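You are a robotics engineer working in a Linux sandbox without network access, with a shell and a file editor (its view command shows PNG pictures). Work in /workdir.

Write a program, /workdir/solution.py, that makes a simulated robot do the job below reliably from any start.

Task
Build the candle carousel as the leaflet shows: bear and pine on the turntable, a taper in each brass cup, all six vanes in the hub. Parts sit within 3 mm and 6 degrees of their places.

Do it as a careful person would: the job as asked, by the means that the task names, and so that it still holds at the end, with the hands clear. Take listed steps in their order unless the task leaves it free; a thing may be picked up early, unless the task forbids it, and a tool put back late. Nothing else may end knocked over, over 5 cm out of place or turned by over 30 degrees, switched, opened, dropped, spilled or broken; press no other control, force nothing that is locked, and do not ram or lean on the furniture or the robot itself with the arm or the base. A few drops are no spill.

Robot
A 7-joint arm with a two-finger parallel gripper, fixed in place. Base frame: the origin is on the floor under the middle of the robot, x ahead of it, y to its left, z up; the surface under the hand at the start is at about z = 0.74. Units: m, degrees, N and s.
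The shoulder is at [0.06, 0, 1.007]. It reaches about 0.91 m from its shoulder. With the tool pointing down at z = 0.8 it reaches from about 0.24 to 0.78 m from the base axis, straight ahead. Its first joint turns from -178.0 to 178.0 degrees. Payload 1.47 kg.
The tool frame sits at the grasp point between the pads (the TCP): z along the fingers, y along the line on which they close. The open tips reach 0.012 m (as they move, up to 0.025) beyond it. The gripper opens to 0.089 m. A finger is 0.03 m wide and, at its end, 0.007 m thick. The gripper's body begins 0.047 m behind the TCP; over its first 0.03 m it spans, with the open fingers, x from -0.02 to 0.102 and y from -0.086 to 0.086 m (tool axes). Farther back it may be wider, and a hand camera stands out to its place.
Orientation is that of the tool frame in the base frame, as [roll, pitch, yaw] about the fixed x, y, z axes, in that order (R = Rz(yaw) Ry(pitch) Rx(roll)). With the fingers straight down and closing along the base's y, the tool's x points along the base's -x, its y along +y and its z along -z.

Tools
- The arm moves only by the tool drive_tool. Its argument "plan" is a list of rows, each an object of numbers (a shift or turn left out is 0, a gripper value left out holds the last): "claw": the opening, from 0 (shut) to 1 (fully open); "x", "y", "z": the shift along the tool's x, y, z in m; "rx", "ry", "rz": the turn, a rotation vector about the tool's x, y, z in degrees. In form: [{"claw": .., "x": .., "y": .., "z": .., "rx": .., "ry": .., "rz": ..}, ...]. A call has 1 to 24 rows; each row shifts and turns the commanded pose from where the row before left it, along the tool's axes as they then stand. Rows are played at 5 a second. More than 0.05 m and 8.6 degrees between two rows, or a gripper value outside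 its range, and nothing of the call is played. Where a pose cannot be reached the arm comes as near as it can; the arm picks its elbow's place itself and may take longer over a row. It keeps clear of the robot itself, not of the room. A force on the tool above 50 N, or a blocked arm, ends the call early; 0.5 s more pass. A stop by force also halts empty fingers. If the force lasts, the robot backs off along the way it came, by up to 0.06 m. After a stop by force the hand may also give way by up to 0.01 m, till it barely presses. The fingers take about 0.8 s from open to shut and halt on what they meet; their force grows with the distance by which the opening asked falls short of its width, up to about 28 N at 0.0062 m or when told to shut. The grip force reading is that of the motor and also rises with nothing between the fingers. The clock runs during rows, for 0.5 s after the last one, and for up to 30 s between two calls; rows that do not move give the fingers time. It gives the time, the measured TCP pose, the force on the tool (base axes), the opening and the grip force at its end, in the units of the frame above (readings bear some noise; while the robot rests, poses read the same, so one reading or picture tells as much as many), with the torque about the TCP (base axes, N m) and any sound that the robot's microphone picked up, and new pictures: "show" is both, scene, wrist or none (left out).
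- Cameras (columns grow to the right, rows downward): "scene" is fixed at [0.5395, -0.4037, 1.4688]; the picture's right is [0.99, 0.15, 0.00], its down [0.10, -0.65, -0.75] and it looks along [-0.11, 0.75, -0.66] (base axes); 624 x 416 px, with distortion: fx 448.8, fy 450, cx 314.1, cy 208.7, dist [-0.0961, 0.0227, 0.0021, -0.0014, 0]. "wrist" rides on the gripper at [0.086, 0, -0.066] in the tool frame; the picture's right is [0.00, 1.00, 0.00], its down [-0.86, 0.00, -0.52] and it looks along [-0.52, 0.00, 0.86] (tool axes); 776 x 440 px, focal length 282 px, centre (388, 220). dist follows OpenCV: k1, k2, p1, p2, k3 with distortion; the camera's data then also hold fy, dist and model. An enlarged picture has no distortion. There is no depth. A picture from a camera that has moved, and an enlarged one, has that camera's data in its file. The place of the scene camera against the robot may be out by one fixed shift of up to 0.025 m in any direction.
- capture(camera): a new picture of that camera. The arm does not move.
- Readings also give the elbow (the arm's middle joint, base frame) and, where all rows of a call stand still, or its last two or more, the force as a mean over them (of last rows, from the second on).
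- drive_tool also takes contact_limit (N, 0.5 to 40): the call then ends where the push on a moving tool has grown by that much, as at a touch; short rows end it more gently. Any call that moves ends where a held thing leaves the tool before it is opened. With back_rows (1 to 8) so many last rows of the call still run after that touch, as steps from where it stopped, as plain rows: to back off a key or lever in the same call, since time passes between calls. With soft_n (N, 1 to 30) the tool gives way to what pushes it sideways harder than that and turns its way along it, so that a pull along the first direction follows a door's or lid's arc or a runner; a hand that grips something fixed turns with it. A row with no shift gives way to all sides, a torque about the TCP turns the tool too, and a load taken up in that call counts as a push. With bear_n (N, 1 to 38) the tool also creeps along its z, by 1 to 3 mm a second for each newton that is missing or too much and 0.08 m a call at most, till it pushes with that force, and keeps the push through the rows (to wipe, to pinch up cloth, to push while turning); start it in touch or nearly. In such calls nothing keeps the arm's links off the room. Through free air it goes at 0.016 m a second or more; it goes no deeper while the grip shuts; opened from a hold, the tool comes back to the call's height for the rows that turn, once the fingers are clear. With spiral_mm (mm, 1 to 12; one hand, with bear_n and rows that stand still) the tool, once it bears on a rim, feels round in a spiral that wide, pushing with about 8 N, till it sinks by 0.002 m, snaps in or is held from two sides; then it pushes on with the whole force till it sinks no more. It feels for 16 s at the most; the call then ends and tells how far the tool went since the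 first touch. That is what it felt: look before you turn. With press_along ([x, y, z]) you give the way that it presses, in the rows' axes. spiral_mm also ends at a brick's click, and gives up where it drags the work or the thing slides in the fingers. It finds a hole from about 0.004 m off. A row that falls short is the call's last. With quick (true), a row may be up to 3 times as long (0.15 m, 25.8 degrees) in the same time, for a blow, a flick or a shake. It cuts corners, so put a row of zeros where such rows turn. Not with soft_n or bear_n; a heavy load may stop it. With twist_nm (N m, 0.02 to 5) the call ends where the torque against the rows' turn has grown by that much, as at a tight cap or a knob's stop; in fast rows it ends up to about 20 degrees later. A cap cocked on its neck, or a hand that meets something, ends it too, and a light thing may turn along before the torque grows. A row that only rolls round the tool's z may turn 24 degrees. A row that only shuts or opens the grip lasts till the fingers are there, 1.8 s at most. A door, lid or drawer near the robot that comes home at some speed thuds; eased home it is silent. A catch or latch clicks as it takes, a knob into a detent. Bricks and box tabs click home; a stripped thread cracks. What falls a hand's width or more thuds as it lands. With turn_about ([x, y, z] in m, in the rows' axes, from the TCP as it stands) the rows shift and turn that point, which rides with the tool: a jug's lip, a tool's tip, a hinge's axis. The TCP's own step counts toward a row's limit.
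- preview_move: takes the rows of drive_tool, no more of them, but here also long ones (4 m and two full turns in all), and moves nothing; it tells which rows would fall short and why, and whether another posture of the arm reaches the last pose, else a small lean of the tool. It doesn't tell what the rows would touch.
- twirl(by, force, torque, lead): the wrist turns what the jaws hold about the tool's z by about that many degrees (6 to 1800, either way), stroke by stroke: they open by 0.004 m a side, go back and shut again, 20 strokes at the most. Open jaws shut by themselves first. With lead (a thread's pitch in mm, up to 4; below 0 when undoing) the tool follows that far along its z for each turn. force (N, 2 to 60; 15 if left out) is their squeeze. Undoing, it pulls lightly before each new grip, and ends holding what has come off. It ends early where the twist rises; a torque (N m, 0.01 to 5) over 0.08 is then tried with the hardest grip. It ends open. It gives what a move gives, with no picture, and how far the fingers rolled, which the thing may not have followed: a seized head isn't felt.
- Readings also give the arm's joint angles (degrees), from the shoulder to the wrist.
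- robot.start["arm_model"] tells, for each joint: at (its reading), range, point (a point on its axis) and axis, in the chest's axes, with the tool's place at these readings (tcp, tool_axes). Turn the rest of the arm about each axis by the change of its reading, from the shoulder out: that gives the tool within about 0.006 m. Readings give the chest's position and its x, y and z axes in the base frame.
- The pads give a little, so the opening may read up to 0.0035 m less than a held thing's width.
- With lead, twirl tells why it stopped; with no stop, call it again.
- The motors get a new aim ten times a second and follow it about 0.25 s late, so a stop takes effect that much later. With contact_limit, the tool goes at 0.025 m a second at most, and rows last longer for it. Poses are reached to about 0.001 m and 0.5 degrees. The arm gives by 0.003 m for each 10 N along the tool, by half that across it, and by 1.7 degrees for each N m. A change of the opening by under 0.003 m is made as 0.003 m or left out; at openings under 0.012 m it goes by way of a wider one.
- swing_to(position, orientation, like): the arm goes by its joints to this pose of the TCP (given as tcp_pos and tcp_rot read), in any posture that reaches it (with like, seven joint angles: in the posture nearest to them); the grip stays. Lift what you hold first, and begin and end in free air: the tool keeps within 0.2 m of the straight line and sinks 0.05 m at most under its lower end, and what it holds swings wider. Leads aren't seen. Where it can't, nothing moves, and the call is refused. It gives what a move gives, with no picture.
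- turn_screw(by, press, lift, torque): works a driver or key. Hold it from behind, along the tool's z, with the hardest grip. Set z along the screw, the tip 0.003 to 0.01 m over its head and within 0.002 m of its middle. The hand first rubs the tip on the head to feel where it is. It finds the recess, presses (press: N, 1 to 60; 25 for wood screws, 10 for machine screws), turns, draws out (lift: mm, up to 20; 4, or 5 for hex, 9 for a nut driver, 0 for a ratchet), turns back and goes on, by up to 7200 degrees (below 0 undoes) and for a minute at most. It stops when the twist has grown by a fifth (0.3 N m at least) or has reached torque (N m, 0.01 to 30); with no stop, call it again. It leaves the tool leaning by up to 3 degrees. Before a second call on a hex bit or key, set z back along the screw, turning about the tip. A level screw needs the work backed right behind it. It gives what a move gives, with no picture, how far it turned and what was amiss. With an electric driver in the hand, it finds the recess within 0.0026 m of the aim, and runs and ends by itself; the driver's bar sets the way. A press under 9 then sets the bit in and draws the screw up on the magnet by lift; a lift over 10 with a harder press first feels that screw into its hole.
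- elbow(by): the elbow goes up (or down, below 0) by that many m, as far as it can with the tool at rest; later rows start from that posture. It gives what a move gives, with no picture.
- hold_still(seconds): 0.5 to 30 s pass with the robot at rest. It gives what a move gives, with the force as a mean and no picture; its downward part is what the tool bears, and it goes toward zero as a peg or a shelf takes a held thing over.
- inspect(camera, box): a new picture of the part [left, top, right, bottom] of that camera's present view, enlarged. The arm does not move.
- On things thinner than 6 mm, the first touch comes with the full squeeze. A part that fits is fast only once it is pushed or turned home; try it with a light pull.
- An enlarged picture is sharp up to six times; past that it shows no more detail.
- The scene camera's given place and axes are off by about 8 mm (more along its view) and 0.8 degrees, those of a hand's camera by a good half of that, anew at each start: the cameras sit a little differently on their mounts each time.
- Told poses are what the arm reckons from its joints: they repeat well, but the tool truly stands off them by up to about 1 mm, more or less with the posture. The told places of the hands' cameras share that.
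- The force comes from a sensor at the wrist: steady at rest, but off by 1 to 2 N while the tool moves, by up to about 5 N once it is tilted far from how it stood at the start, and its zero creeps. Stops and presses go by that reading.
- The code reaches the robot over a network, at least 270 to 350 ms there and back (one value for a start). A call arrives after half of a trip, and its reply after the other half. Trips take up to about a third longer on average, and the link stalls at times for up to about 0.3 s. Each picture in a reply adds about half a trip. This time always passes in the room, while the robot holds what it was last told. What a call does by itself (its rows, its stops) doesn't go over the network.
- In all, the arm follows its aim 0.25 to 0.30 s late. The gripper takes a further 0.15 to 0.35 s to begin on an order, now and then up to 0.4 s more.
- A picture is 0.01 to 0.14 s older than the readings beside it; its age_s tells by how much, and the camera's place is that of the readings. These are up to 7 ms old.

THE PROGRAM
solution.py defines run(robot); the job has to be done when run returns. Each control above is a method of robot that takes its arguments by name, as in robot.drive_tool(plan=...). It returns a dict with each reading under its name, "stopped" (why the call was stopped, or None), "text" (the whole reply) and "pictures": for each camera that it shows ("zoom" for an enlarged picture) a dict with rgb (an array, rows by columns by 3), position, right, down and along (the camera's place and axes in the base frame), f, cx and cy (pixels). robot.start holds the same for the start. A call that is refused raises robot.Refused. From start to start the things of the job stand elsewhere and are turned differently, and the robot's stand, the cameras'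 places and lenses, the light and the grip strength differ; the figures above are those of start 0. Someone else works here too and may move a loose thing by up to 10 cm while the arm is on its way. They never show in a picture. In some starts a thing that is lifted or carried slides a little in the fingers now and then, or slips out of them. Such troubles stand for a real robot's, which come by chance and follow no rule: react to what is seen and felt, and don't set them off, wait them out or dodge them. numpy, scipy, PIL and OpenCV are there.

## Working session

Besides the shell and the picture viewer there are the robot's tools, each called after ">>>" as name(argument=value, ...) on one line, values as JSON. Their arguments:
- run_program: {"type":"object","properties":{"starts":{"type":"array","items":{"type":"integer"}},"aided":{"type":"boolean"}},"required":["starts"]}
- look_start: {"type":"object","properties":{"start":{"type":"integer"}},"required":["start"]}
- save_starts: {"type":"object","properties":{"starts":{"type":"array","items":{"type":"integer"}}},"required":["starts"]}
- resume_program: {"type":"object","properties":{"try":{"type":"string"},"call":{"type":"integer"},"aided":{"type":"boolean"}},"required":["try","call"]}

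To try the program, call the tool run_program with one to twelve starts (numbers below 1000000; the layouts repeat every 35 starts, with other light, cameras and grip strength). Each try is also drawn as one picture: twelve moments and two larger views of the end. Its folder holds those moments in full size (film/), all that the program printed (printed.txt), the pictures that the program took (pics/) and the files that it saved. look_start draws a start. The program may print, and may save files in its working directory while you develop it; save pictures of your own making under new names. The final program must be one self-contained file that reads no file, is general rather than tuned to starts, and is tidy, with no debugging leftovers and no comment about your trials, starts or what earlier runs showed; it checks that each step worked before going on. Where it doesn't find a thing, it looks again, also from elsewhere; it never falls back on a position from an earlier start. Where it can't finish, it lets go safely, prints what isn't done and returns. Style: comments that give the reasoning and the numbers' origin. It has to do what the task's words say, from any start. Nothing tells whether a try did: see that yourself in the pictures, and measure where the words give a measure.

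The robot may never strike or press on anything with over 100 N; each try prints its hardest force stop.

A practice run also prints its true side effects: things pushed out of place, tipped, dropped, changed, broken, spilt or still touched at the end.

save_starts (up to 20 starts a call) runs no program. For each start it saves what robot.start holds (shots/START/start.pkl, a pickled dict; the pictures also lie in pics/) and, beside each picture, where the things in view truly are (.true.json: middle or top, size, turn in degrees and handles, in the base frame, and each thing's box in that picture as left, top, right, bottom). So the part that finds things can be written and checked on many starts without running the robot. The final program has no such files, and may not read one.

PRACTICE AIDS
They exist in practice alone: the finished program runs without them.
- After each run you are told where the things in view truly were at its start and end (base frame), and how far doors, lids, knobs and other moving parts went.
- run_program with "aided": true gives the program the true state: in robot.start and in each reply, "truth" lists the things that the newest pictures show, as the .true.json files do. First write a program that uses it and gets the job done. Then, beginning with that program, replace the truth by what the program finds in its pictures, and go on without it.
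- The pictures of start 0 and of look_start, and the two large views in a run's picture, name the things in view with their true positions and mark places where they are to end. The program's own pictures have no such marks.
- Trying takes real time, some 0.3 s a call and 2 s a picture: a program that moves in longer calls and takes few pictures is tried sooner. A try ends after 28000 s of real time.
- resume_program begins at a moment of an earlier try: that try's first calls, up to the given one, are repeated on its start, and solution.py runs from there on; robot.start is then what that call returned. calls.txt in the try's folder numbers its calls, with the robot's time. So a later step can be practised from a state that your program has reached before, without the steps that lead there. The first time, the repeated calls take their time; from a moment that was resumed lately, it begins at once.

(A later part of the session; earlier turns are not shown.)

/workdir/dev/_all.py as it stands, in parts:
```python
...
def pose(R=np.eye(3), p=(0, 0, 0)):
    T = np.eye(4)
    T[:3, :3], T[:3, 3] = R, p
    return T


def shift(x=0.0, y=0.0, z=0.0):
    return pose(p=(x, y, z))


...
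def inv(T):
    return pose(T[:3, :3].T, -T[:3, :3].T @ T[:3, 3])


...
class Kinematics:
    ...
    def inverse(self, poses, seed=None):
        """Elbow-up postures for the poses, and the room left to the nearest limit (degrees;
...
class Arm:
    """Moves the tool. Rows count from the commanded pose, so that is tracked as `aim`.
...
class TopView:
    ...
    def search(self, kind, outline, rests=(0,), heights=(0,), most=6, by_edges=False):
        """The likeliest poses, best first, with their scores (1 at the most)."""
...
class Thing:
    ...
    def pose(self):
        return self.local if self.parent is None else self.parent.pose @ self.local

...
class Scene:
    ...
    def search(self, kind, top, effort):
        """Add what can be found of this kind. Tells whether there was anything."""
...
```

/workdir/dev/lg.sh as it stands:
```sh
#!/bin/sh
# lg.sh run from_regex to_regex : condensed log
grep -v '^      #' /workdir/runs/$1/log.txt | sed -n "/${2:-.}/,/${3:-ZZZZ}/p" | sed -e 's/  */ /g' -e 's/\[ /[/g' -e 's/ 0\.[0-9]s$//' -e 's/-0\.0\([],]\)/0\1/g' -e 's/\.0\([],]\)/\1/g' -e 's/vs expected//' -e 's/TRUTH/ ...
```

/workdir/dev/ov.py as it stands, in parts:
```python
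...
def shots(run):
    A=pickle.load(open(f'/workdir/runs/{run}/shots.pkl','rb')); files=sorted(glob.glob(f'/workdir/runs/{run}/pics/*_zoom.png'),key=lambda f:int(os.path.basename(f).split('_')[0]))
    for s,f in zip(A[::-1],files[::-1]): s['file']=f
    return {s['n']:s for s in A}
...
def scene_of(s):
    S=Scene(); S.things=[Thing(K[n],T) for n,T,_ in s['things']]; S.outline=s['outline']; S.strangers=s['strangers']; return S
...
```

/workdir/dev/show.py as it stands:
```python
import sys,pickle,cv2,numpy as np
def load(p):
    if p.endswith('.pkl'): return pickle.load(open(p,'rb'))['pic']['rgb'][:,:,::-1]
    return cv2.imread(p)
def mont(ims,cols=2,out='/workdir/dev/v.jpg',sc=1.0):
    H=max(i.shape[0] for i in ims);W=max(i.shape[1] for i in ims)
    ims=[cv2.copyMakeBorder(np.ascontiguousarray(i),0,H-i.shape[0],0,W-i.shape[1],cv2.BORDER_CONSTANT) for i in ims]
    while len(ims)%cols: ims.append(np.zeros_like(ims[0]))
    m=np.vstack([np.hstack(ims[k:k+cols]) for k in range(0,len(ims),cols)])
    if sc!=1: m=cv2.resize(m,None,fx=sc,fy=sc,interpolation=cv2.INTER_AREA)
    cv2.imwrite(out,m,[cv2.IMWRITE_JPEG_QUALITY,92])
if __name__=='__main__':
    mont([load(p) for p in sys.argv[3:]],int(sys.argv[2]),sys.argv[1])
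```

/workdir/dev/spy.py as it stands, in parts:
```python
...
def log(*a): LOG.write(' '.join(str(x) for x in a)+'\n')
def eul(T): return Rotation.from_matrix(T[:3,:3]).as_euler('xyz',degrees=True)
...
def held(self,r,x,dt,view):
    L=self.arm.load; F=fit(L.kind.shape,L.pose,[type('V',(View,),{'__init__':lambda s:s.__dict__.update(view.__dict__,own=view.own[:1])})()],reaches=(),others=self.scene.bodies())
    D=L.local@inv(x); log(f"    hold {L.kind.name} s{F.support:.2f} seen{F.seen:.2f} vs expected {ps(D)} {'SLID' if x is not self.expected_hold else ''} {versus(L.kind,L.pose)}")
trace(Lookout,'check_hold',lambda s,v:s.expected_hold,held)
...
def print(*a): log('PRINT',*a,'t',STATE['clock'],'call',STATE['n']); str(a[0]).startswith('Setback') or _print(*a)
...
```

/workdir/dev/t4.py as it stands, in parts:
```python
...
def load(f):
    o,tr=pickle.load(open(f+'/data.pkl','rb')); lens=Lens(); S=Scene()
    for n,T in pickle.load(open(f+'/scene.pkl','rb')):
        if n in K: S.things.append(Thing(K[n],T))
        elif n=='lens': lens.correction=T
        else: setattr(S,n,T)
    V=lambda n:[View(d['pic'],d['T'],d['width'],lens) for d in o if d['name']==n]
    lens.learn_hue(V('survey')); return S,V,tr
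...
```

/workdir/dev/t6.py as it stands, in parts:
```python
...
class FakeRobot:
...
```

```bash
cd /workdir && grep -v '^      #' runs/019_start109/log.txt | sed -e 's/  */ /g' -e 's/vs expected//' | cut -c1-170 | sed -n '562,600p'
```

```text
SURVEY t 1286.6
 AUDIT
 refit base s0.51 seen1.8/3 moved [-0.1 1.2 -0.1] 0.1deg TRUTH d[-0.7 2. 0.2] yaw 1 tilt 0/0 0.9s
 refit turntable s0.55 seen1.2/3 moved [-0.1 -0.1 0.1] 0.4deg misfit 0.2mm 0.0deg TRUTH d[-0.8 1.2 0.2] yaw -3 tilt 0/0 1.3s
 refit bear s0.19 seen1.7/3 moved [0.5 0.2 0.3] 0.6deg misfit 0.7mm 1.1deg TRUTH d[-2.2 2.2 -0. ] yaw -2 tilt 0/0 0.1s
 study bear [467.1, -25.0, 773.4] [-0.4, 0.5, 179.7]
 refit bear s0.35 seen2.7/4 moved [ 1.3 -0.2 0.2] 2.3deg misfit 0.7mm 1.1deg TRUTH d[-1.2 1.6 -0.2] yaw -0 tilt 0/0 0.1s
 refit bear s0.40 seen3.4/5 moved [ 1.2 -0. 0.6] 2.1deg misfit 0.7mm 1.1deg TRUTH d[-1.3 1.7 0.2] yaw -0 tilt 1/0 0.1s
 reconsider bear 0.40->0.40 TRUTH d[-1.3 1.7 0.2] yaw -0 tilt 1/0 4s
PRINT Setback: the bear is not where it was. t 1351.8 call 730
SURVEY t 1360.5
 AUDIT
 refit base s0.49 seen1.7/3 moved [ 0.6 0.7 -0. ] 0.1deg TRUTH d[-0.8 1.7 0.2] yaw 1 tilt 0/0 0.9s
 refit turntable s0.50 seen1.4/3 moved [0. 0. 0.] 1.0deg misfit 0.2mm 0.1deg TRUTH d[-0.9 1. 0.2] yaw -2 tilt 0/0 1.3s
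 refit pine s0.49 seen0.5/3 moved [-0.6 -0.3 0.2] 1.6deg misfit 1.0mm 1.9deg TRUTH d[-1. 1.2 -0.3] yaw -0 tilt 1/0 0.1s
 refit hub s0.26 seen1.8/3 moved [-0.4 -0.5 -0. ] 2.3deg misfit 0.6mm 0.1deg TRUTH d[-0.6 1.1 -0.3] yaw -30 tilt 0/0 0.5s
 study hub [466.8, 14.6, 902.7] [-0.0, 0.1, 67.3]
 refit hub s0.32 seen2.6/4 moved [ 0.6 -1.2 0.2] 1.0deg misfit 0.6mm 0.1deg TRUTH d[ 0.5 0.4 -0.1] yaw -29 tilt 0/0 0.7s
 refit hub s0.30 seen3.2/5 moved [ 0.6 -1.1 0.3] 1.3deg misfit 0.6mm 0.1deg TRUTH d[ 0.4 0.5 -0. ] yaw -29 tilt 0/0 0.9s
 reconsider hub 0.30->0.32 TRUTH d[0.5 0.4 0.6] yaw -4 tilt 1/0 6s
PRINT Setback: the hub is not where it was. t 1428.9 call 774
SURVEY t 1440.0
 AUDIT
 refit base s0.50 seen1.6/3 moved [0.3 0.6 0. ] 0.4deg TRUTH d[-0.6 1.5 0.1] yaw 1 tilt 0/0 1.0s
 refit turntable s0.48 seen2.2/3 moved [-0. 0. 0.1] 1.3deg misfit 0.2mm 0.1deg TRUTH d[-0.6 0.7 0.2] yaw -1 tilt 0/0 1.5s
 refit pine s0.12 seen1.6/3 moved [ 0.1 -0. -0.1] 0.3deg misfit 1.0mm 1.9deg TRUTH d[-1.5 0.8 -0.3] yaw 1 tilt 1/0 0.1s
 study pine [465.5, 52.4, 773.9] [-0.7, -0.3, 3.1]
 refit vane s0.25 seen0.9/1 moved [-2.5 -0.7 17.2] 25.9deg TRUTH d[30.5 -5.4 3.5] yaw -27 tilt 28/4 0.5s
PRINT Setback: a vane is no longer where it was. t 1504.7 call 815
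SURVEY t 1509.5
 AUDIT
 refit base s0.50 seen1.6/3 moved [-0.1 0.7 -0. ] 0.1deg TRUTH d[-0.8 1.6 0.1] yaw 1 tilt 0/0 0.9s
 refit turntable s0.49 seen2.2/3 moved [ 0.1 -0.1 0. ] 0.0deg misfit 0.2mm 0.1deg TRUTH d[-0.7 0.7 0.3] yaw -1 tilt 0/0 1.5s
 refit pine s0.12 seen1.6/3 moved [ 0.2 0.1 -0.1] 0.3deg misfit 1.0mm 1.9deg TRUTH d[-1.6 1. -0.3] yaw 1 tilt 1/0 0.1s
 study pine [465.4, 52.5, 774.0] [-0.7, -0.3, 3.1]
 refit vane s0.25 seen0.9/1 moved [-1.5 -1.2 18.1] 26.0deg TRUTH d[31.2 -5.9 4.2] yaw -26 tilt 29/4 0.5s
PRINT Setback: a vane is no longer where it was. t 1569.4 call 856
SURVEY t 1574.4
 AUDIT
```

```bash
cd /workdir && W=190 dev/lg.sh 019_start110 'STEP turntable' 'call 193' | cut -c1-200
```

```text
STEP turntable t 95.9 call 41
 plan turntable cost 0.1 1.3s grasp [0,0,161.4] [180,0,-60] w10.0 seat [513.7,306.7,768.7] [0,-0.2,-45.8]
 study turntable [128.5,559.9,740.1] [0,0,140.4]
 refit turntable s0.66 seen3.6/4 moved [-0.2 -0.4 0.3] 0.7deg T d[1.2 0.6 0.9] yaw -0 tilt 0/0
 plan turntable cost 0.1 0.3s grasp [0,0,161.4] [180,0,160] w10.0 seat [513.7,306.7,768.7] [0,0.2,134.2]
 take
 refit turntable s0.72 seen4.4/5 moved [0.1 0. 0.3] 0.1deg T d[1.3 0.6 1.2] yaw -0 tilt 0/0
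 hold turntable s0.80 seen0.74  [0,0,0] [-0.1,0.1,0] T d[0.4 0.4 1.2] yaw -1 tilt 0/0
 plan turntable cost 0.1 0.0s grasp [-0.3,0.1,161.3] [-179.9,0.1,160] w10.0 seat [513.7,306.7,768.7] [0,0.2,134.2]
 approach
PRINT Setback: the turntable slipped out of the fingers. t 131.3 call 62
SURVEY t 134.8
 AUDIT
 refit base s0.57 seen2.6/3 moved [-0.2 -0. 0.1] 0.3deg T d[1.1 -0.5 0.6] yaw 0 tilt 0/0
 refit hub s0.76 seen2.0/10 moved [0.3 -0.5 0.1] 0.5deg T d[1.6 -1.8 0.1] yaw -0 tilt 0/0
 refit taper s0.65 seen3.3/10 moved [0.4 -0.4 0.8] 0.4deg T d[1.3 -1.1 1.2] yaw -0 tilt 1/0
 refit taper s0.68 seen2.3/10 moved [-0.3 -0.8 0.4] 0.3deg T d[1.4 -1.1 1.2] yaw -0 tilt 0/0
 refit taper s0.69 seen3.6/10 moved [-0.2 -0.7 0.6] 0.1deg T d[1.4 -1.9 0.8] yaw -0 tilt 0/0
 refit vane holder s0.78 seen3.1/10 moved [0.4 -0.1 -0.1] 0.1deg T d[1.1 0.3 -0.2] yaw -0 tilt 0/0
 refit vane holder s0.75 seen3.6/10 moved [0.3 -0.6 -0. ] 0.2deg T d[250.4 -236.7 -0.1] yaw -179 tilt 0/0
 refit candle block s0.72 seen3.7/10 moved [0.2 -0.6 0.2] 0.2deg
 refit bear s0.61 seen3.6/10 moved [0.5 0.1 -0. ] 0.2deg T d[1.9 0.9 0.2] yaw -0 tilt 0/0
 refit pine s0.63 seen2.2/10 moved [0.6 0.1 -0.2] 1.2deg T d[1.5 0.9 -0.4] yaw 1 tilt 0/0
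 refit vane s0.72 seen4.0/10 moved [0.6 -0.3 0.7] 1.2deg T d[1.1 -1.1 0.6] yaw -1 tilt 6/5
 refit vane s0.75 seen4.2/10 moved [0.5 -0.5 0.9] 0.8deg T d[1.9 -1.3 1.5] yaw -0 tilt 34/33
 refit vane s0.73 seen3.8/10 moved [-0. -0.5 -1. ] 1.8deg T d[1.1 -1. 0.4] yaw 0 tilt 35/33
 refit vane s0.72 seen2.7/10 moved [1. -0.7 -0.3] 4.8deg T d[1.2 0.7 0.5] yaw -0 tilt 31/33
 refit vane s0.74 seen4.2/10 moved [1.2 -0.5 1.1] 3.4deg T d[2.4 0.8 1.3] yaw 1 tilt 36/33
 refit vane s0.69 seen4.5/10 moved [0.5 0.3 0.3] 2.4deg T d[2. 1. 0.9] yaw -0 tilt 34/33
 search leaflet effort0 +1 2s ['[801.4,506.6,740] [0,0,-60]']
 search turntable effort0 +1 6s ['[135.6,551.1,739.9] [0,0,-44.3]']
 surveyed 15s missing [] strangers 0
STEP turntable t 176.0 call 90
 plan turntable cost 0.1 0.3s grasp [0,0,161.4] [-180,0,120] w10.0 seat [514.1,306.5,768.1] [0,0,134.2]
 study turntable [135.6,551.1,739.9] [0,0,-44.3]
 refit turntable s0.61 seen3.6/4 moved [-1. -0.3 0.3] 1.9deg T d[0.6 0.9 0.6] yaw -0 tilt 0/0 1.6s
 refit turntable s0.68 seen4.5/5 moved [0.1 0. 0.6] 0.1deg T d[0.6 1. 1.2] yaw -0 tilt 0/0
 plan turntable cost 0.1 0.3s grasp [0,0,161.4] [180,0,-20] w10.0 seat [514.1,306.5,768.1] [0,0,-45.8]
 take
 refit turntable s0.75 seen4.4/6 moved [0.1 -0.1 0.3] 0.1deg T d[0.7 0.9 1.5] yaw -0 tilt 0/0
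 hold turntable s0.78 seen0.75  [0,0,0.4] [-0.1,0.2,0.1] T d[1.2 1.2 1.1] yaw -0 tilt 0/0
 plan turntable cost 0.1 0.0s grasp [0.2,-0.1,161.6] [-179.9,0.2,-19.9] w10.0 seat [514.1,306.5,768.1] [0,0,-45.8]
 approach
 find_carousel
 hold turntable s0.69 seen0.74  [0,0,0.2] [-0.1,0.1,0] T d[1. 0.7 1.6] yaw 0 tilt 0/0
 refit base s0.65 seen0.7/1 moved [-0. -0.3 0. ] 0.1deg T d[1. -0.8 0.6] yaw 0 tilt 0/0
 hold turntable s0.75 seen0.75  [0,0,0.2] [-0.1,0.1,0.1] T d[1. 0.7 1.7] yaw 0 tilt 0/1
 refit base s0.72 seen0.7/1 moved [0. 0.1 0. ] 0.0deg T d[1.1 -0.7 0.7] yaw 0 tilt 0/0
 hold turntable s0.75 seen0.75  [0,0,0.3] [0,0.1,0.1] T d[0.2 -0.2 1.4] yaw 0 tilt 0/0
 refit base s0.72 seen1.4/2 moved [-0.1 0. 0. ] 0.0deg T d[1. -0.7 0.7] yaw 0 tilt 0/0
 insert
 settled [-0.5 -0.1 0.3] 0.2deg
 lowered: touched True short [0. 0.8 3.1]
 refit base s0.77 seen0.8/1 moved [0.2 0.2 -0. ] 0.1deg T d[1.2 -0.5 0.6] yaw 0 tilt 0/0
 refit turntable s0.80 seen0.8/1 moved [0. 0.3 0.2] 1.3deg misfit 0.4mm 0.3deg T d[1.1 0.1 0.8] yaw -1 tilt 0/0
 built 4s cpu
STEP bear t 252.6 call 129
 plan bear cost 8.7 5.8s grasp [1.8,0,47.3] [180,15,0] w8.0 TABLE [160,516.3,740] [0,0,90]
 study bear [286,626.2,739.9] [0,0,-38.2]
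 refit bear s0.71 seen3.1/4 moved [-1.1 0.1 0.2] 0.2deg T d[0.8 1. 0.3] yaw -0 tilt 0/0
 refit pine s0.71 seen1.5/4 moved [-1.4 -0.3 0. ] 1.9deg T d[0.1 0.6 -0.4] yaw -1 tilt 0/0
 plan bear cost 8.7 4.8s grasp [1.8,0,47.3] [180,15,0] w8.0 TABLE [160,516.3,740] [0,0,90]
 take
 refit bear s0.73 seen3.7/5 moved [-0. 0. 0.2] 0.0deg T d[0.8 1. 0.5] yaw -0 tilt 0/0
 hold bear s0.83 seen0.25  [-0.2,0,-0.7] [0,-0.5,0] T d[0.7 0.5 1. ] yaw -0 tilt 0/0
 plan bear cost 8.7 1.4s grasp [1.9,0,46.5] [-180,14.5,0] w8.0 TABLE [160,516.3,740] [0,0,90]
 put_down
 NOT built 13s cpu
STEP bear t 303.4 call 151
 plan bear cost 5.1 1.2s grasp [-14.8,0,40.4] [180,-60,0] w8.0 seat [487.6,335.3,774.1] [-0.3,0.1,43]
 study bear [159.5,516.4,740] [0,0,89.9]
 refit bear s0.71 seen3.0/4 moved [0.2 0.4 0.3] 0.0deg T d[0.7 1.5 0.5] yaw -0 tilt 0/0
 refit vane s0.79 seen1.2/4 moved [-0.9 0.9 0.6] 6.2deg T d[0.8 0.6 1.5] yaw 1 tilt 36/33
 plan bear cost 5.1 1.1s grasp [-14.8,0,40.4] [180,-60,0] w8.0 seat [487.6,335.3,774.1] [-0.3,0.1,43]
 take
PRINT Setback: the place is out of reach. t 313.5 call 158
SURVEY t 317.5
 AUDIT
 refit base s0.64 seen2.4/3 moved [-0.1 -0.1 0. ] 0.1deg T d[1.2 -0.5 0.6] yaw 0 tilt 0/0 1.0s
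 refit turntable s0.73 seen2.6/3 moved [0.1 0.1 -0.1] 0.8deg misfit 0.4mm 0.2deg T d[1.2 0. 0.7] yaw -0 tilt 0/0
 refit hub s0.68 seen4.4/9 moved [-0.1 -0.2 0.3] 0.4deg T d[1.6 -1.9 0.4] yaw 0 tilt 0/0
 refit taper s0.68 seen3.6/9 moved [-0.1 -1. 0.1] 0.3deg T d[1.1 -2.1 1.4] yaw -0 tilt 1/0
 refit taper s0.68 seen3.3/9 moved [0.2 -0.5 0.4] 0.3deg T d[1.4 -1.5 1.5] yaw 0 tilt 1/0
 refit taper s0.64 seen3.8/9 moved [-0.5 0. 0.4] 0.4deg T d[1.2 -1.9 1.3] yaw -0 tilt 0/0
 refit vane holder s0.76 seen2.9/9 moved [-0. 0.1 -0. ] 0.2deg T d[1.1 0.4 -0.2] yaw -0 tilt 0/0
 refit vane holder s0.69 seen3.7/9 moved [-0.2 0.2 -0.1] 0.3deg T d[1.3 -0.5 -0.1] yaw -0 tilt 0/0
 refit candle block s0.73 seen4.2/9 moved [-0.1 -0. 0.1] 0.3deg
 refit pine s0.60 seen2.7/9 moved [1.1 0.5 -0.1] 1.5deg T d[1.2 1.1 -0.5] yaw 1 tilt 0/0
 refit vane s0.74 seen3.4/9 moved [-0.7 -0.4 -0.5] 1.3deg T d[0.8 -1.2 0.5] yaw -0 tilt 5/5
 refit vane s0.70 seen4.4/9 moved [-0. -0.3 -0.1] 2.3deg T d[1.8 -1.8 1.8] yaw -1 tilt 36/33
 refit vane s0.77 seen3.7/9 moved [-0.4 0.1 1.2] 0.7deg T d[1. -0.6 1.2] yaw 1 tilt 35/33
 refit vane s0.72 seen2.6/9 moved [1.1 -0.7 -1.3] 5.9deg T d[1.5 0.7 0.4] yaw -0 tilt 31/33
 refit vane s0.78 seen4.0/9 moved [-0.8 0.3 -0.6] 0.5deg T d[1.9 0.9 1. ] yaw 0 tilt 36/33
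 refit vane s0.77 seen4.5/9 moved [-0.2 -0.3 0.2] 2.3deg T d[1.4 1. 1.2] yaw 0 tilt 36/33
 refit bear s0.48 seen1.5/9 moved [0.8 0.2 -0.1] 1.6deg T d[1.4 1.6 0.5] yaw 2 tilt 0/0
 search leaflet effort0 +1 2s ['[801.4,497.6,740] [0,0,-60]']
 surveyed 10s missing [] strangers 0
STEP bear t 355.4 call 185
 plan bear cost 5.1 1.2s grasp [-14.8,0,40.4] [180,-60,0] w8.0 seat [487.4,335,774.1] [-0.2,0,43.7]
 study bear [160.5,516.9,740.2] [0,0,91.5]
 refit bear s0.67 seen3.0/4 moved [-1. -0.2 0.4] 1.5deg T d[0.5 1.5 0.9] yaw -0 tilt 0/0
 refit vane s0.79 seen1.2/4 moved [-1.1 0.5 1.2] 6.2deg T d[0.6 0.7 1.9] yaw 0 tilt 37/33
 plan bear cost 5.1 1.2s grasp [-14.8,0,40.4] [180,-60,0] w8.0 seat [487.4,335,774.1] [-0.2,0,43.7]
 take
PRINT Setback: the place is out of reach. t 372.8 call 193
```

```bash
cd /workdir && awk '/^STEP/{n++} n>=3 && n<=4' runs/019_start117/log.txt | sed -e 's/  */ /g' -e 's/vs expected//' | cut -c1-230 | head -60
```

```text
STEP bear t 209.7 call 101
 plan bear cost 5.0 1.1s grasp [10.8, 0.0, 40.4] [-180.0, -60.0, -180.0] w8.0 seat [512.8, 309.3, 773.8] [-0.0, -0.1, -137.8]
 study bear [116.5, 478.1, 740.0] [0.0, 0.0, 30.2]
 #102 swing t212.5 n0 [0.0743, 0.4189, 0.8723] [179.9, -10.1, 53.1] w0.0163 F[0.2, 0.6, -0.1] q[82, -6, 8, 143, -9, 35, 44] ''
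 #103 inspect [0, 0, 776, 440]
 #104 inspect [298, 67, 460, 159]
 #105 swing t215.2 n0 [0.1456, 0.4907, 0.8551] [179.8, 10.1, 22.8] w0.0163 F[0.1, 0.5, -0.2] q[74, 17, 3, 113, 9, 56, 49] ''
 #106 inspect [0, 0, 776, 440]
 #107 inspect [312, 188, 455, 269]
 refit bear s0.74 seen3.0/4 moved [ 0.7 0.1 -0. ] 0.1deg TRUTH d[0.4 0.1 0.2] yaw 0 tilt 0/0 0.1s
 plan bear cost 5.0 1.0s grasp [10.8, 0.0, 40.4] [-180.0, -60.0, -180.0] w8.0 seat [512.8, 309.3, 773.8] [-0.0, -0.1, -137.8]
 take
 #108 drive t218.6 n2 [0.1456, 0.4909, 0.8552] [-179.9, 10.0, 23.0] w0.0163 F[0.2, 0.2, 0.1] q[74, 17, 3, 114, 9, 55, 49] ''
 #109 swing t223.5 n0 [0.16, 0.5031, 0.8656] [179.7, -60.0, -149.5] w0.0163 F[0.4, 0.3, 0.0] q[63, 60, 1, 54, 32, 117, -145] ''
 #110 swing t224.6 n0 [0.16, 0.5032, 0.8241] [179.7, -60.0, -149.5] w0.0163 F[0.3, 0.1, -0.4] q[63, 63, 2, 55, 30, 114, -147] ''
 #111 inspect [306, 224, 458, 310]
 refit bear s0.70 seen3.4/5 moved [-0. 0.1 -0. ] 0.2deg TRUTH d[0.4 0.2 0.2] yaw 0 tilt 0/0 0.1s
 #112 drive t226.5 n2 [0.1601, 0.5024, 0.8045] [179.8, -60.0, -149.6] w0.0163 F[0.2, 0.2, 0.2] q[63, 65, 2, 55, 30, 112, -148] ''
 #113 drive t229.6 n11 [0.1262, 0.4831, 0.782] [179.8, -60.0, -149.6] w0.0163 F[0.3, 0.3, 0.0] q[65, 58, 2, 70, 30, 103, -151] ''
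 #114 drive t231.2 n2 [0.1264, 0.483, 0.7818] [179.8, -60.0, -149.6] w0.0079 F[0.4, 0.2, -0.1] q[65, 58, 2, 70, 30, 103, -151] ''
 #115 drive t234.0 n10 [0.1268, 0.4832, 0.8217] [179.8, -60.0, -149.6] w0.0079 F[0.5, 0.4, -0.1] q[64, 54, 3, 71, 30, 106, -149] ''
 #116 inspect [260, 254, 501, 390]
 hold bear s0.00 seen0.00  [-0.0, -0.0, 0.0] [-0.0, 0.0, 0.0] TRUTH d[1. 0.1 0.7] yaw 0 tilt 0/0
 plan bear cost 0.6 0.1s grasp [10.7, 0.0, 41.0] [-180.0, -60.0, -180.0] w7.9 seat [512.8, 309.3, 773.8] [-0.0, -0.1, -137.8]
 approach
 #117 swing t237.5 n0 [0.1275, 0.483, 1.089] [179.8, -60.0, -149.7] w0.0079 F[0.3, 0.4, -0.2] q[62, 46, 4, 45, 42, 136, -126] ''
 #118 swing t243.1 n0 [0.5244, 0.2913, 1.0918] [141.7, -78.2, 78.7] w0.0079 F[0.2, 0.1, 0.1] q[-46, 69, 110, 144, 35, -60, -96] ''
 #119 swing t245.2 n0 [0.4818, 0.3775, 0.9165] [151.8, -72.8, 75.8] w0.0079 F[0.8, 0.6, 0.2] q[-16, 53, 64, 144, 3, -65, -56] ''
PRINT Setback: the arm fell short: the force on the tool passed its limit at 75 N (the readings are from after the stop); the commanded pose is now the measured one. t 245.2 call 119
 plan bear cost 9.5 1.2s grasp [10.7, 0.0, 41.0] [-180.0, -60.0, -180.0] w7.9 TABLE [116.8, 478.2, 740.0] [0.0, 0.0, 30.0]
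 put_down
 #120 swing t250.0 n0 [0.4005, 0.4021, 1.2339] [72.2, -24.5, 144.3] w0.0079 F[0.5, -0.1, -0.2] q[-15, -10, 63, 144, 4, -65, -58] ''
 #121 swing_to REFUSED it found no way there; nothing moved
 #122 drive t253.7 n13 [0.4367, 0.5719, 1.1733] [151.9, -44.2, 126.9] w0.0079 F[0.4, 0.0, 0.0] q[15, 17, 42, 86, 27, 41, -79] ''
 #123 swing_to REFUSED it found no way there; nothing moved
 #124 drive t259.3 n22 [0.119, 0.4239, 1.2313] [179.8, -60.1, -150.0] w0.0079 F[0.8, 0.2, 0.0] q[41, 48, 63, 35, 23, 139, -92] ''
 #125 swing t261.5 n0 [0.1262, 0.4838, 0.8305] [179.7, -60.0, -149.5] w0.0079 F[0.6, 0.2, 0.3] q[64, 53, 4, 71, 30, 106, -148] ''
 #126 drive t266.4 n22 [0.1266, 0.4839, 0.7864] [179.7, -60.0, -149.5] w0.0079 F[0.6, 0.1, 0.3] q[63, 58, 4, 70, 29, 103, -150] ''
 #127 drive t268.1 n2 [0.1267, 0.4839, 0.7864] [179.7, -60.0, -150.0] w0.0163 F[0.4, 0.1, 0.1] q[63, 58, 4, 71, 29, 103, -150] ''
 #128 drive t270.4 n7 [0.1605, 0.5031, 0.8287] [179.9, -60.0, -150.2] w0.0163 F[0.5, -0.4, -0.3] q[61, 62, 6, 56, 28, 113, -146] ''
 #129 swing t271.5 n0 [0.1609, 0.5039, 0.8631] [179.8, -60.0, -150.0] w0.0163 F[0.4, 0.0, 0.1] q[60, 60, 7, 55, 28, 116, -144] ''
 #130 swing t273.8 n0 [0.1479, 0.4419, 1.1002] [179.8, 0.2, -161.2] w0.0163 F[0.1, -0.2, -0.2] q[75, -5, 4, 101, 0, 84, -120] ''
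 #131 drive t275.1 n2 [0.1481, 0.4422, 1.1001] [179.9, 0.0, -161.2] w0.0204 F[0.1, 0.0, -0.1] q[74, -5, 4, 101, 0, 84, -120] ''
SURVEY t 275.1
 #132 swing t278.5 n0 [0.0775, 0.5036, 1.1035] [-179.9, -14.8, 88.0] w0.0204 F[0.3, -0.1, 0.1] q[80, -7, 8, 107, 1, 66, -1] ''
 #133 inspect [0, 0, 776, 440]
 #134 swing t281.5 n0 [0.3969, 0.3752, 1.1031] [-179.9, -15.0, 48.2] w0.0204 F[0.1, 0.0, 0.3] q[48, -7, 0, 107, 0, 65, 0] ''
 #135 inspect [0, 0, 776, 440]
 #136 swing t283.8 n0 [0.5503, 0.1129, 1.1032] [-179.7, -15.2, 12.8] w0.0204 F[0.1, -0.3, -0.3] q[13, -7, 0, 107, 0, 65, 0] ''
 #137 inspect [0, 0, 776, 440]
 #138 swing t286.7 n0 [0.5273, -0.1872, 1.1033] [179.9, -15.0, -21.9] w0.0204 F[0.0, -0.3, 0.1] q[-21, -7, -1, 107, 0, 65, 0] ''
 #139 inspect [0, 0, 776, 440]
 #140 swing t289.8 n0 [0.2975, -0.4435, 1.1035] [179.8, -15.0, -62.0] w0.0204 F[0.2, 0.1, 0.1] q[-61, -7, -1, 107, 0, 65, 0] ''
 #141 inspect [0, 0, 776, 440]
 #142 swing t292.6 n0 [0.5273, -0.5036, 1.0867] [180.0, -35.0, -47.2] w0.0204 F[0.2, 0.1, 0.2] q[-46, 16, -1, 91, 0, 38, 0] ''
 #143 inspect [0, 0, 776, 440]
 #144 swing t295.7 n0 [0.7319, -0.1449, 1.0863] [179.9, -34.8, -12.0] w0.0204 F[0.0, -0.2, 0.0] q[-12, 17, 0, 91, 0, 38, 0] ''
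 #145 inspect [0, 0, 776, 440]
 #146 swing t297.9 n0 [0.713, 0.2115, 1.0861] [179.7, -35.1, 18.0] w0.0204 F[0.1, -0.2, 0.4] q[17, 16, 1, 91, -1, 37, 1] ''
 #147 inspect [0, 0, 776, 440]
```

```bash
cd /workdir && cat dev/lib.py | head -60; cat dev/t6.py; sed -n 117,121p runs/019_start117/calls.txt | cut -c1-400
```

```text
import glob,os
_src=''.join(open(f).read() for f in sorted(glob.glob('/workdir/src/*.py')))
open('/workdir/dev/_all.py','w').write(_src)
exec(compile(_src,'/workdir/dev/_all.py','exec'))
import pickle,time,sys,json
sys.path.insert(0,'/workdir/dev')
from show import mont
np.set_printoptions(precision=1,suppress=True,linewidth=170)
def overlay(v,bodies,im=None,others=()):
    im=v.rgb[:,:,::-1].copy() if im is None else im
    for sh,T in bodies:
        e=Edges(sh,T,v,0.001,others)
        if e.count:
            for p,s in zip(e.pixels,e.outline): cv2.circle(im,(int(p[0]*16),int(p[1]*16)),12,(255,0,255) if s else (255,255,0),-1,cv2.LINE_AA,4)
    return im
def eul(T): return Rotation.from_matrix(T[:3,:3]).as_euler('xyz',degrees=True)
NAMES={'base':'base','turntable':'turntable','bear':'bear','pine':'pine','taper':'taper','hub':'hub','vane':'carousel vane','candle block':'block','vane holder':'holder','leaflet':'leaflet'}
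def versus(kind,T,tr):
    P=apply(T,kind.shape.corners); c=apply(T,kind.shape.centre if kind is not LEAFLET else (0,0,.133))
    t=[t for t in tr if NAMES[kind.name] in t['name']]
    if not t: return 'no truth'
    t=min(t,key=lambda t:np.linalg.norm(c[:2]-t['centre'][:2]))
    return f"d{(c-t['centre'])*1e3} yaw {wrap(heading(T)-t['yaw'],kind.period or 1):.0f} tilt {lean(T):.0f}/{t['tilt']}"
# offline planner test: scenes from truth files
from lib import *
class FakeRobot:
    def __init__(s,start): s.start=start
def from_truth(s):
    tr={}
    for f in glob.glob(f'/workdir/shots/{s}/pics/*.true.json'):
        d=json.load(open(f))
        for t in (d if isinstance(d,list) else d['things']): tr[t['name'],tuple(t['centre'])]=t
    S=Scene()
    for k in KINDS:
        for t in tr.values():
            if NAMES[k.name] not in t['name'] or (k is TAPER and 'block' in t['name']): continue
            R=rot('z',t['yaw'])
            if k is VANE:
                if abs(t['tilt']-5)<=1: R=R@rot('y',5)
                elif abs(t['tilt']-33)<=1: R=R@pose(k.rests[0][:3,:3]); R=rot('z',t['yaw']-heading(R))@R
                else: continue
            c=k.shape.centre if k is not TAPER else np.array((0,0,.0425))
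            T=shift(*(t['centre']-apply(R,c)))@R
            if k is LEAFLET: T[2,3]=TABLE
            S.things.append(Thing(k,T))
    S.outline=ConvexHull(np.vstack([t.corners[:,:2] for t in S.things])).equations-(0,0,.05)
    return S
if __name__=='__main__':
  for s in map(int,sys.argv[1:]):
    st=pickle.load(open(f'/workdir/shots/{s}/start.pkl','rb')); st.setdefault('stopped',None)
    arm=Arm(FakeRobot(st)); S=from_truth(s); P=Planner(arm,S); out=[]; t0=time.time()
    b=S.one(BASE)
    for kind in STEPS:
        for part in S.loose(kind):
            if not S.open_seats(kind): continue
            t1=time.time(); p=P.plan(part)
            if p.grasp is None: out.append(f'{kind.name[:3]}:NONE'); g=P.seat_goals(kind)[0]
            else:
                g=p.goal; tool=part.pose@p.grasp.tool
                out.append(f"{kind.name[:3]}:{p.cost:.1f}{'' if g.home else 'R'}/{180-lean(tool):.0f}°"+(f'[{time.time()-t1:.0f}s]' if time.time()-t1>4 else ''))
                if not g.home: g=P.seat_goals(kind)[0]
            part.put(g.pose); part.attach(*g.home)
    print(s,f'base r{P.bearing(b.centre)[1]:.2f}',' '.join(out),f'{time.time()-t0:.0f}s',flush=True)
117 237.5 s swing_to
118 243.1 s swing_to
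119 245.2 s swing_to
120 250.0 s swing_to
121 253.7 s drive_tool
```

```bash
cd /workdir && cat > dev/a1.py <<'EOF'
from ov import *
import t6
run='019_start117'; A=shots(run); s=A[116]
st=pickle.load(open(f'/workdir/shots/12/start.pkl','rb')); st.setdefault('stopped',None)
print(np.array(st['arm_model']['range']).tolist())
arm=Arm(t6.FakeRobot(st)); ch=arm.chain
def P(p,r): return pose(Rotation.from_euler('xyz',r,degrees=True).as_matrix(),p)
for p,r in (([0.5244, 0.2913, 1.0918],[141.7, -78.2, 78.7]),([0.4818, 0.3775, 0.9165],[151.8, -72.8, 75.8])):
    q,room=ch.inverse(P(p,r)); print(np.degrees(q),room)
S=scene_of(s); 
for t in S.things: print(t.kind.name,t.pose[:3,3]*1e3)
place=P([.5128,.3093,.7738],[0,0,-137.8]); tool=place@inv(s['load'][1])
for up in (0,.05,.1,.14,.2,.3):
    q,room=ch.inverse(shift(z=up)@tool); print(up,np.degrees(q),room, eul(tool))
EOF
dev/py a1.py
```

```text
[[-175.0, 175.0], [-116.0, 118.0], [-175.0, 175.0], [-3.0, 181.0], [-175.0, 175.0], [-95.0, 178.0], [-175.0, 175.0]]
[[ 22.5  -0.9  -0.1 147.4 -22.9 -49.2   5.2]] [20.6]
[[ 37.6  29.2   0.1 143.4  -9.2 -67.6  -7.1]] [24.6]
base [486.4 338.  739.8]
leaflet [684.4 560.6 740. ]
hub [601.1 -25.3 740. ]
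taper [712.8 -67.2 745.9]
taper [748.5 -24.2 746. ]
taper [ 677.8 -109.8  745.7]
vane holder [534.8 137.7 739.9]
vane holder [333.6 426.1 740. ]
candle block [713.6 -66.9 740. ]
pine [263.8 673.8 739.8]
vane [268.9 611.1 752.8]
vane [656.2 172.7 752.5]
vane [342.  417.5 764.7]
vane [613.8  90.  753.5]
vane [296.5 371.2 764.8]
vane [427.3  47.6 744.3]
turntable [486.6 338.1 767.8]
0 [[ 26.9  35.6   0.3 144.5 -14.9 -60.   -0.2]] [23.5] [180.  -60.   42.2]
0.05 [[ 26.2  24.6   0.4 147.9 -16.9 -52.7   2.3]] [20.1] [180.  -60.   42.2]
0.1 [[ 25.2  13.9   0.5 149.6 -20.6 -44.3   6.5]] [18.4] [180.  -60.   42.2]
0.14 [[ 24.    6.    0.3 149.4 -26.2 -37.1  12.2]] [18.6] [180.  -60.   42.2]
0.2 [[ 21.7  -3.4  -1.  145.3 -44.2 -27.   29.7]] [12.2] [180.  -60.   42.2]
0.3 [[ 47.9 -18.   -7.5 137.8  49.6   0.1 -52.2]] [3.] [180.  -60.   42.2]
```

```bash
cd /workdir && cat > dev/q6.py <<'EOF'
# joint ranges seen in all runs
import re,glob,numpy as np
Q=[]
for f in glob.glob('/workdir/runs/01[789]*/log.txt'):
    for l in open(f):
        m=re.search(r'#(\d+) (\w+) .* q\[(.*?)\]',l)
        if m: Q.append((f.split('/')[3],int(m[1]),m[2],[int(x) for x in m[3].split(',')]))
A=np.array([q[3] for q in Q]); print(len(A))
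for p in (0,0.1,1,50,99,99.9,100): print(p,np.percentile(A,p,axis=0).round())
for q in Q:
    if q[2]=='swing' and (q[3][5]<-12 or q[3][5]>135 or abs(q[3][2])>45): print(q)
EOF
python3 dev/q6.py | head -70; grep -c REFUSED runs/019*/log.txt
```

```text
10202
0 [-101.  -49.  -69.   28.  -84.  -68. -172.]
0.1 [ -64.  -24.  -28.   32.  -68.  -65. -166.]
1 [ -48.  -18.  -12.   42.  -50.  -59. -157.]
50 [ 44.  15.   1. 104.   0.  66.   0.]
99 [ 95.  61.  15. 151.  43. 118. 158.]
99.9 [105.  68.  63. 158.  64. 136. 163.]
100 [117.  79. 128. 159.  72. 148. 175.]
('019_start109', 812, 'swing', [47, 25, -7, 48, -36, 148, 128])
('019_start109', 853, 'swing', [47, 25, -7, 48, -36, 148, 128])
('019_start109', 896, 'swing', [47, 25, -7, 48, -36, 148, 128])
('019_start109', 938, 'swing', [47, 25, -7, 48, -36, 148, 128])
('019_start109', 1017, 'swing', [46, 25, -6, 48, -36, 148, 128])
('019_start109', 1059, 'swing', [47, 25, -6, 48, -37, 148, 128])
('019_start109', 1099, 'swing', [46, 25, -6, 48, -36, 148, 128])
('019_start109', 1142, 'swing', [47, 25, -7, 48, -37, 148, 128])
('019_start114', 469, 'swing', [85, 31, 1, 126, 1, -27, -1])
('018_start45', 167, 'swing', [-26, 7, 83, 130, 34, 22, -42])
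('018_start45', 761, 'swing', [1, 39, 11, 108, -26, -16, 10])
('019_start121', 456, 'swing', [10, 15, 1, 130, 0, -15, 0])
('019_start121', 457, 'swing', [10, 33, 1, 128, 0, -31, -1])
('019_start121', 461, 'swing', [10, 14, 1, 130, 0, -13, -1])
('018_start105', 865, 'swing', [31, 49, 2, 34, -12, 136, -25])
('018_start105', 1248, 'swing', [32, 52, -1, 28, -11, 138, -26])
('018_start105', 1301, 'swing', [33, 49, -5, 34, -8, 136, 153])
('018_start51', 51, 'swing', [75, 35, -2, 116, -3, -22, 3])
('018_start51', 151, 'swing', [67, 9, 3, 157, -23, -47, 6])
('018_start51', 152, 'swing', [69, 32, 3, 153, -16, -64, -3])
('018_start51', 160, 'swing', [70, 29, 4, 147, -16, -56, -1])
('018_start51', 161, 'swing', [70, 29, 4, 148, -16, -56, -1])
('018_start51', 162, 'swing', [70, 32, 4, 147, -16, -58, -2])
('018_start51', 166, 'swing', [68, 21, 3, 156, -18, -57, 0])
('018_start51', 204, 'swing', [69, 9, 1, 158, -23, -48, 6])
('018_start51', 205, 'swing', [70, 32, 2, 153, -17, -64, -2])
('018_start51', 213, 'swing', [70, 29, 4, 148, -15, -56, -2])
('018_start51', 214, 'swing', [70, 29, 4, 148, -16, -56, -2])
('018_start51', 215, 'swing', [71, 32, 3, 147, -16, -58, -1])
('018_start51', 219, 'swing', [68, 22, 3, 156, -19, -57, 0])
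('018_start51', 256, 'swing', [70, 8, 0, 158, -24, -47, 6])
('018_start51', 257, 'swing', [70, 32, 2, 153, -17, -64, -3])
('018_start51', 265, 'swing', [72, 29, 3, 148, -15, -56, 0])
('018_start51', 266, 'swing', [71, 29, 3, 148, -16, -56, 0])
('018_start51', 267, 'swing', [71, 32, 3, 147, -16, -58, -1])
('018_start51', 271, 'swing', [68, 22, 3, 156, -18, -57, 0])
('018_start51', 310, 'swing', [72, 9, -2, 158, -24, -48, 7])
('018_start51', 311, 'swing', [69, 32, 3, 153, -17, -64, -3])
('018_start51', 319, 'swing', [70, 29, 4, 147, -17, -56, -1])
('018_start51', 320, 'swing', [70, 29, 4, 147, -17, -56, -1])
('018_start51', 321, 'swing', [70, 32, 4, 146, -16, -58, -2])
('018_start51', 325, 'swing', [69, 22, 2, 156, -19, -57, 0])
('018_start51', 363, 'swing', [72, 9, -3, 157, -25, -47, 7])
('018_start51', 364, 'swing', [70, 32, 2, 153, -17, -64, -3])
('018_start51', 372, 'swing', [66, -6, -1, 141, -61, -25, 46])
('018_start51', 433, 'swing', [72, 32, 2, 147, -16, -58, -1])
('018_start51', 437, 'swing', [69, 22, 2, 156, -19, -57, 0])
('018_start51', 475, 'swing', [68, 9, 2, 158, -24, -47, 6])
('018_start51', 476, 'swing', [70, 32, 2, 153, -17, -64, -3])
('018_start51', 484, 'swing', [71, 29, 3, 148, -16, -56, 0])
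('018_start51', 485, 'swing', [71, 29, 3, 147, -16, -56, 0])
('018_start51', 486, 'swing', [71, 32, 3, 146, -16, -58, -1])
('018_start51', 490, 'swing', [68, 22, 3, 156, -18, -57, 0])
('018_start51', 528, 'swing', [68, 9, 2, 158, -24, -48, 6])
('018_start51', 529, 'swing', [69, 32, 3, 153, -18, -64, -3])
('018_start51', 537, 'swing', [72, 28, 3, 147, -16, -56, 0])
('018_start51', 538, 'swing', [71, 28, 3, 147, -16, -56, 0])
('018_start51', 539, 'swing', [71, 32, 3, 146, -15, -58, -1])
('018_start51', 543, 'swing', [68, 22, 4, 156, -18, -57, 0])
('018_start51', 580, 'swing', [73, 9, -3, 158, -24, -48, 6])
('018_start51', 581, 'swing', [69, 32, 3, 153, -16, -64, -3])
('018_start51', 589, 'swing', [71, 29, 3, 147, -16, -56, 0])
runs/019_start106/log.txt:0
runs/019_start109/log.txt:0
runs/019_start110/log.txt:0
runs/019_start112/log.txt:0
runs/019_start114/log.txt:0
runs/019_start117/log.txt:4
runs/019_start121/log.txt:1
runs/019_start127/log.txt:1
runs/019_start135/log.txt:0
```

```bash
cd /workdir && for r in 112 135; do grep -v '^      #' runs/019_start$r/log.txt | awk '/^STEP vane/{n++} n>=4 && n<=8' | grep -E 'STEP|plan|lowered|PRINT|put_down|study' | sed -e 's/  */ /g' -e 's/\.0\([],]\)/\1/g' -e 's/, /,/g' | cut -c1-150; echo; done
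```

```text
STEP vane t 809.0 call 417
 plan vane cost 3.3 0.6s grasp [20,-3.4,30.1] [172,0,-180] w9.4 seat [319.2,220.5,921.2] [-0.2,0.1,139.6]
 plan vane cost 8.6 4.3s grasp [12.6,-3,27.3] [-171,-27.7,-4.2] w9.4 seat [330.3,189.3,921.2] [0.2,0.1,-100.4]
 plan vane cost 10.8 8.0s grasp [7.3,-3.3,29.2] [171.7,15.8,177.7] w9.4 TABLE [68.6,460.8,752.5] [-32,8.7,-2.5]
 study vane [619.1,301.8,751.8] [-28.5,7.9,-93.8]
 plan vane cost 3.5 0.5s grasp [17.4,-3.4,29.9] [171.9,-7.9,-178.9] w9.4 seat [319.2,220.5,921.2] [-0.2,0.1,139.6]
 plan vane cost 2.5 0.1s grasp [16.9,0.1,31.8] [179.7,-8.1,179.6] w8.1 seat [351.8,214.5,921.3] [-0,-0.2,19.6]
 lowered: touched False short [0.1 0.5 0.9]
STEP vane t 870.2 call 447
 plan vane cost 8.3 4.4s grasp [12.6,-3,27.3] [-171,-27.7,-4.2] w9.4 seat [330.2,189.2,921.2] [0.1,0.1,-100.6]
 plan vane cost 10.2 6.8s grasp [7.7,-6.1,27.1] [163.4,15.4,175.5] w10.8 TABLE [68.6,460.8,752.5] [-32,8.7,-2.5]
 study vane [190.2,704,753.7] [-34.2,8.1,71.9]
 plan vane cost 8.0 1.0s grasp [12.6,-3,27.3] [-171,-27.7,-4.2] w9.4 seat [330.2,189.2,921.2] [0.1,0.1,-100.6]
 plan vane cost 2.7 0.1s grasp [12.5,0.1,27.5] [-179.9,-27.7,0.2] w8.1 seat [330.2,189.2,921.2] [0.1,0.1,-100.6]
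 plan vane cost 2.7 0.1s grasp [12.6,0.1,27.3] [-180,-27.7,0.2] w8.1 seat [330.4,189.6,921.2] [0.1,0.1,-100.6]
 plan vane cost 2.7 0.1s grasp [12.6,0,27.3] [180,-27.8,0.2] w8.1 seat [330.3,189.3,921.1] [0.1,0.1,-100.2]
 plan vane cost 2.7 0.1s grasp [12.6,0,27.2] [180,-27.8,0.2] w8.1 seat [330.4,189.3,921.1] [0.1,0.1,-100.1]
 plan vane cost 2.7 0.1s grasp [12.6,0.1,27.3] [180,-27.8,0.2] w8.1 seat [330.5,189.3,921.1] [0.1,0.1,-99.8]
 plan vane cost 8.9 1.4s grasp [12.6,0,27.2] [180,-27.8,0.2] w8.1 TABLE [55.9,505.2,762.4] [-24.6,14,-31]
 put_down
STEP vane t 952.4 call 493
 plan vane cost 10.1 8.1s grasp [17.4,-3.4,29.9] [171.9,-7.9,-178.9] w9.4 seat [319.1,220.4,921.1] [-0.1,0.1,140]
 plan vane cost 3.2 1.4s grasp [20,-3.4,30.1] [172,0,-180] w9.4 seat [319.1,220.4,921.1] [-0.1,0.1,140]
 study vane [56.2,506.2,752.5] [-32,8.7,-32.2]
 plan vane cost 3.2 1.5s grasp [20,-3.4,30.1] [172,0,-180] w9.4 seat [319.1,220.4,921.1] [-0.1,0.1,140]
 plan vane cost 8.9 1.4s grasp [20.4,0.1,29.9] [179.8,-0,179.9] w8.1 TABLE [48.4,480.2,753.1] [-23.2,6.5,-1.3]
 put_down
STEP vane t 998.2 call 511
 plan vane cost 10.1 8.8s grasp [17.4,-3.4,29.9] [171.9,-7.9,-178.9] w9.4 seat [319.1,220.4,921.1] [-0.1,0.1,140]
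 plan vane cost 3.2 1.4s grasp [20,-3.4,30.1] [172,0,-180] w9.4 seat [319.1,220.4,921.1] [-0.1,0.1,140]
 study vane [49.1,480.5,752.5] [-32,8.7,-2.8]
 plan vane cost 3.1 1.5s grasp [20,-3.4,30.1] [172,0,-180] w9.4 seat [319.1,220.4,921.1] [-0.1,0.1,140]
 plan vane cost 8.9 1.4s grasp [20,0,30] [179.9,-0.1,179.8] w8.1 TABLE [48.4,480.2,753.1] [-23.2,6.5,-1.3]
 put_down
STEP vane t 1045.9 call 532
 plan vane cost 10.1 8.1s grasp [17.4,-3.4,29.9] [171.9,-7.9,-178.9] w9.4 seat [319.1,220.4,921.1] [-0.1,0.1,140]
 plan vane cost 3.2 1.3s grasp [20,-3.4,30.1] [172,0,-180] w9.4 seat [319.1,220.4,921.1] [-0.1,0.1,140]
 study vane [49.1,480.3,752.5] [-32,8.7,-2.6]
 plan vane cost 3.1 1.6s grasp [20,-3.4,30.1] [172,0,-180] w9.4 seat [319.1,220.4,921.1] [-0.1,0.1,140]
 plan vane cost 8.9 1.3s grasp [19.6,0,30.7] [179.8,0,179.7] w8.1 TABLE [48.4,480.2,753.1] [-23.2,6.5,-1.3]
 put_down

STEP vane t 819.7 call 416
 plan vane cost 10.5 5.4s grasp [2.6,-5.9,26.7] [162,26.8,171.7] w10.8 TABLE [316.1,426.3,752.5] [-32,8.7,-32.5]
 plan vane cost 3.9 0.3s grasp [17.4,-3.4,29.9] [171.9,-7.9,-178.9] w9.4 seat [409.1,47.7,921.1] [0,-0.5,32.1]
 plan vane cost 13.6 1.9s grasp [21,-23.4,6] [90,0,180] w12.0 TABLE [314.3,376.7,757.8] [-59,5.3,24.1]
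 study vane [603.7,-127,752.4] [-33.6,8.9,-125.3]
 plan vane cost 2.6 0.7s grasp [17.4,-3.4,29.9] [171.9,-7.9,-178.9] w9.4 seat [409.1,47.7,921.1] [0,-0.5,32.1]
 plan vane cost 1.3 0.1s grasp [16.7,0.1,29.6] [179.6,-8.5,-180] w8.0 seat [409.1,47.7,921.1] [0,-0.5,32.1]
 lowered: touched False short [-0.6 -0.1 0.8]
STEP vane t 881.6 call 449
 plan vane cost 10.5 5.1s grasp [2.6,-5.9,26.7] [162,26.8,171.7] w10.8 TABLE [335.2,444.8,752.5] [-32,8.7,-62.5]
 plan vane cost 13.3 2.0s grasp [21,-23.4,6] [90,0,180] w12.0 TABLE [332.1,356.9,757.8] [-59,5.3,54.1]
 study vane [563.3,-80.8,751.9] [-30.6,7.9,86.6]
 plan vane cost 10.4 5.2s grasp [2.6,-5.9,26.7] [162,26.8,171.7] w10.8 TABLE [335.2,444.8,752.5] [-32,8.7,-62.5]
 plan vane cost 9.0 1.5s grasp [3,0,27.3] [179.9,26.6,179.9] w8.0 TABLE [334.6,443.7,762] [-24.4,13.7,-61]
 put_down
STEP vane t 944.5 call 475
 plan vane cost 14.1 2.4s grasp [21,-23.4,6] [90,0,180] w12.0 TABLE [514.3,256.7,757.8] [-59,5.3,24.1]
 plan vane cost 6.0 2.0s grasp [14,3.4,30.1] [-172,0,-180] w9.4 seat [392.9,18.5,920.8] [0.2,0.3,-88.5]
 study vane [336.7,444.1,752.5] [-32,8.7,-62.3]
 plan vane cost 5.2 1.8s grasp [14,3.4,30.1] [-172,0,-180] w9.4 seat [392.9,18.5,920.8] [0.2,0.3,-88.5]
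 plan vane cost 8.9 1.3s grasp [13.8,0.2,29.7] [179.7,-0.1,-179.8] w8.0 TABLE [334.5,444.6,753.1] [-23.2,6.4,-61.3]
 put_down
STEP vane t 990.9 call 497
 plan vane cost 14.0 2.5s grasp [21,-23.4,6] [90,0,180] w12.0 TABLE [514.3,256.7,757.8] [-59,5.3,24.1]
 plan vane cost 6.0 1.8s grasp [14,3.4,30.1] [-172,0,-180] w9.4 seat [392.9,18.5,920.8] [0.2,0.3,-88.5]
 study vane [335.2,444.4,752.5] [-32,8.7,-62.5]
 plan vane cost 5.6 1.8s grasp [14,3.4,30.1] [-172,0,-180] w9.4 seat [392.9,18.5,920.8] [0.2,0.3,-88.5]
 plan vane cost 8.8 1.3s grasp [13.6,0.2,30.6] [179.5,-0.3,-180] w8.0 TABLE [335.2,444.8,752.5] [-32,8.7,-62.5]
 put_down
STEP vane t 1035.9 call 519
 plan vane cost 14.0 2.4s grasp [21,-23.4,6] [90,0,180] w12.0 TABLE [514.3,256.7,757.8] [-59,5.3,24.1]
 plan vane cost 6.0 1.9s grasp [14,3.4,30.1] [-172,0,-180] w9.4 seat [392.9,18.5,920.8] [0.2,0.3,-88.5]
 study vane [336.3,445.3,752.5] [-32,8.7,-62.6]
 plan vane cost 5.3 1.8s grasp [14,3.4,30.1] [-172,0,-180] w9.4 seat [392.9,18.5,920.8] [0.2,0.3,-88.5]
 plan vane cost 8.5 1.3s grasp [13,0.2,32.6] [179.6,-0.6,-179.8] w8.3 TABLE [335.2,444.8,752.5] [-32,8.7,-62.5]
 put_down
```

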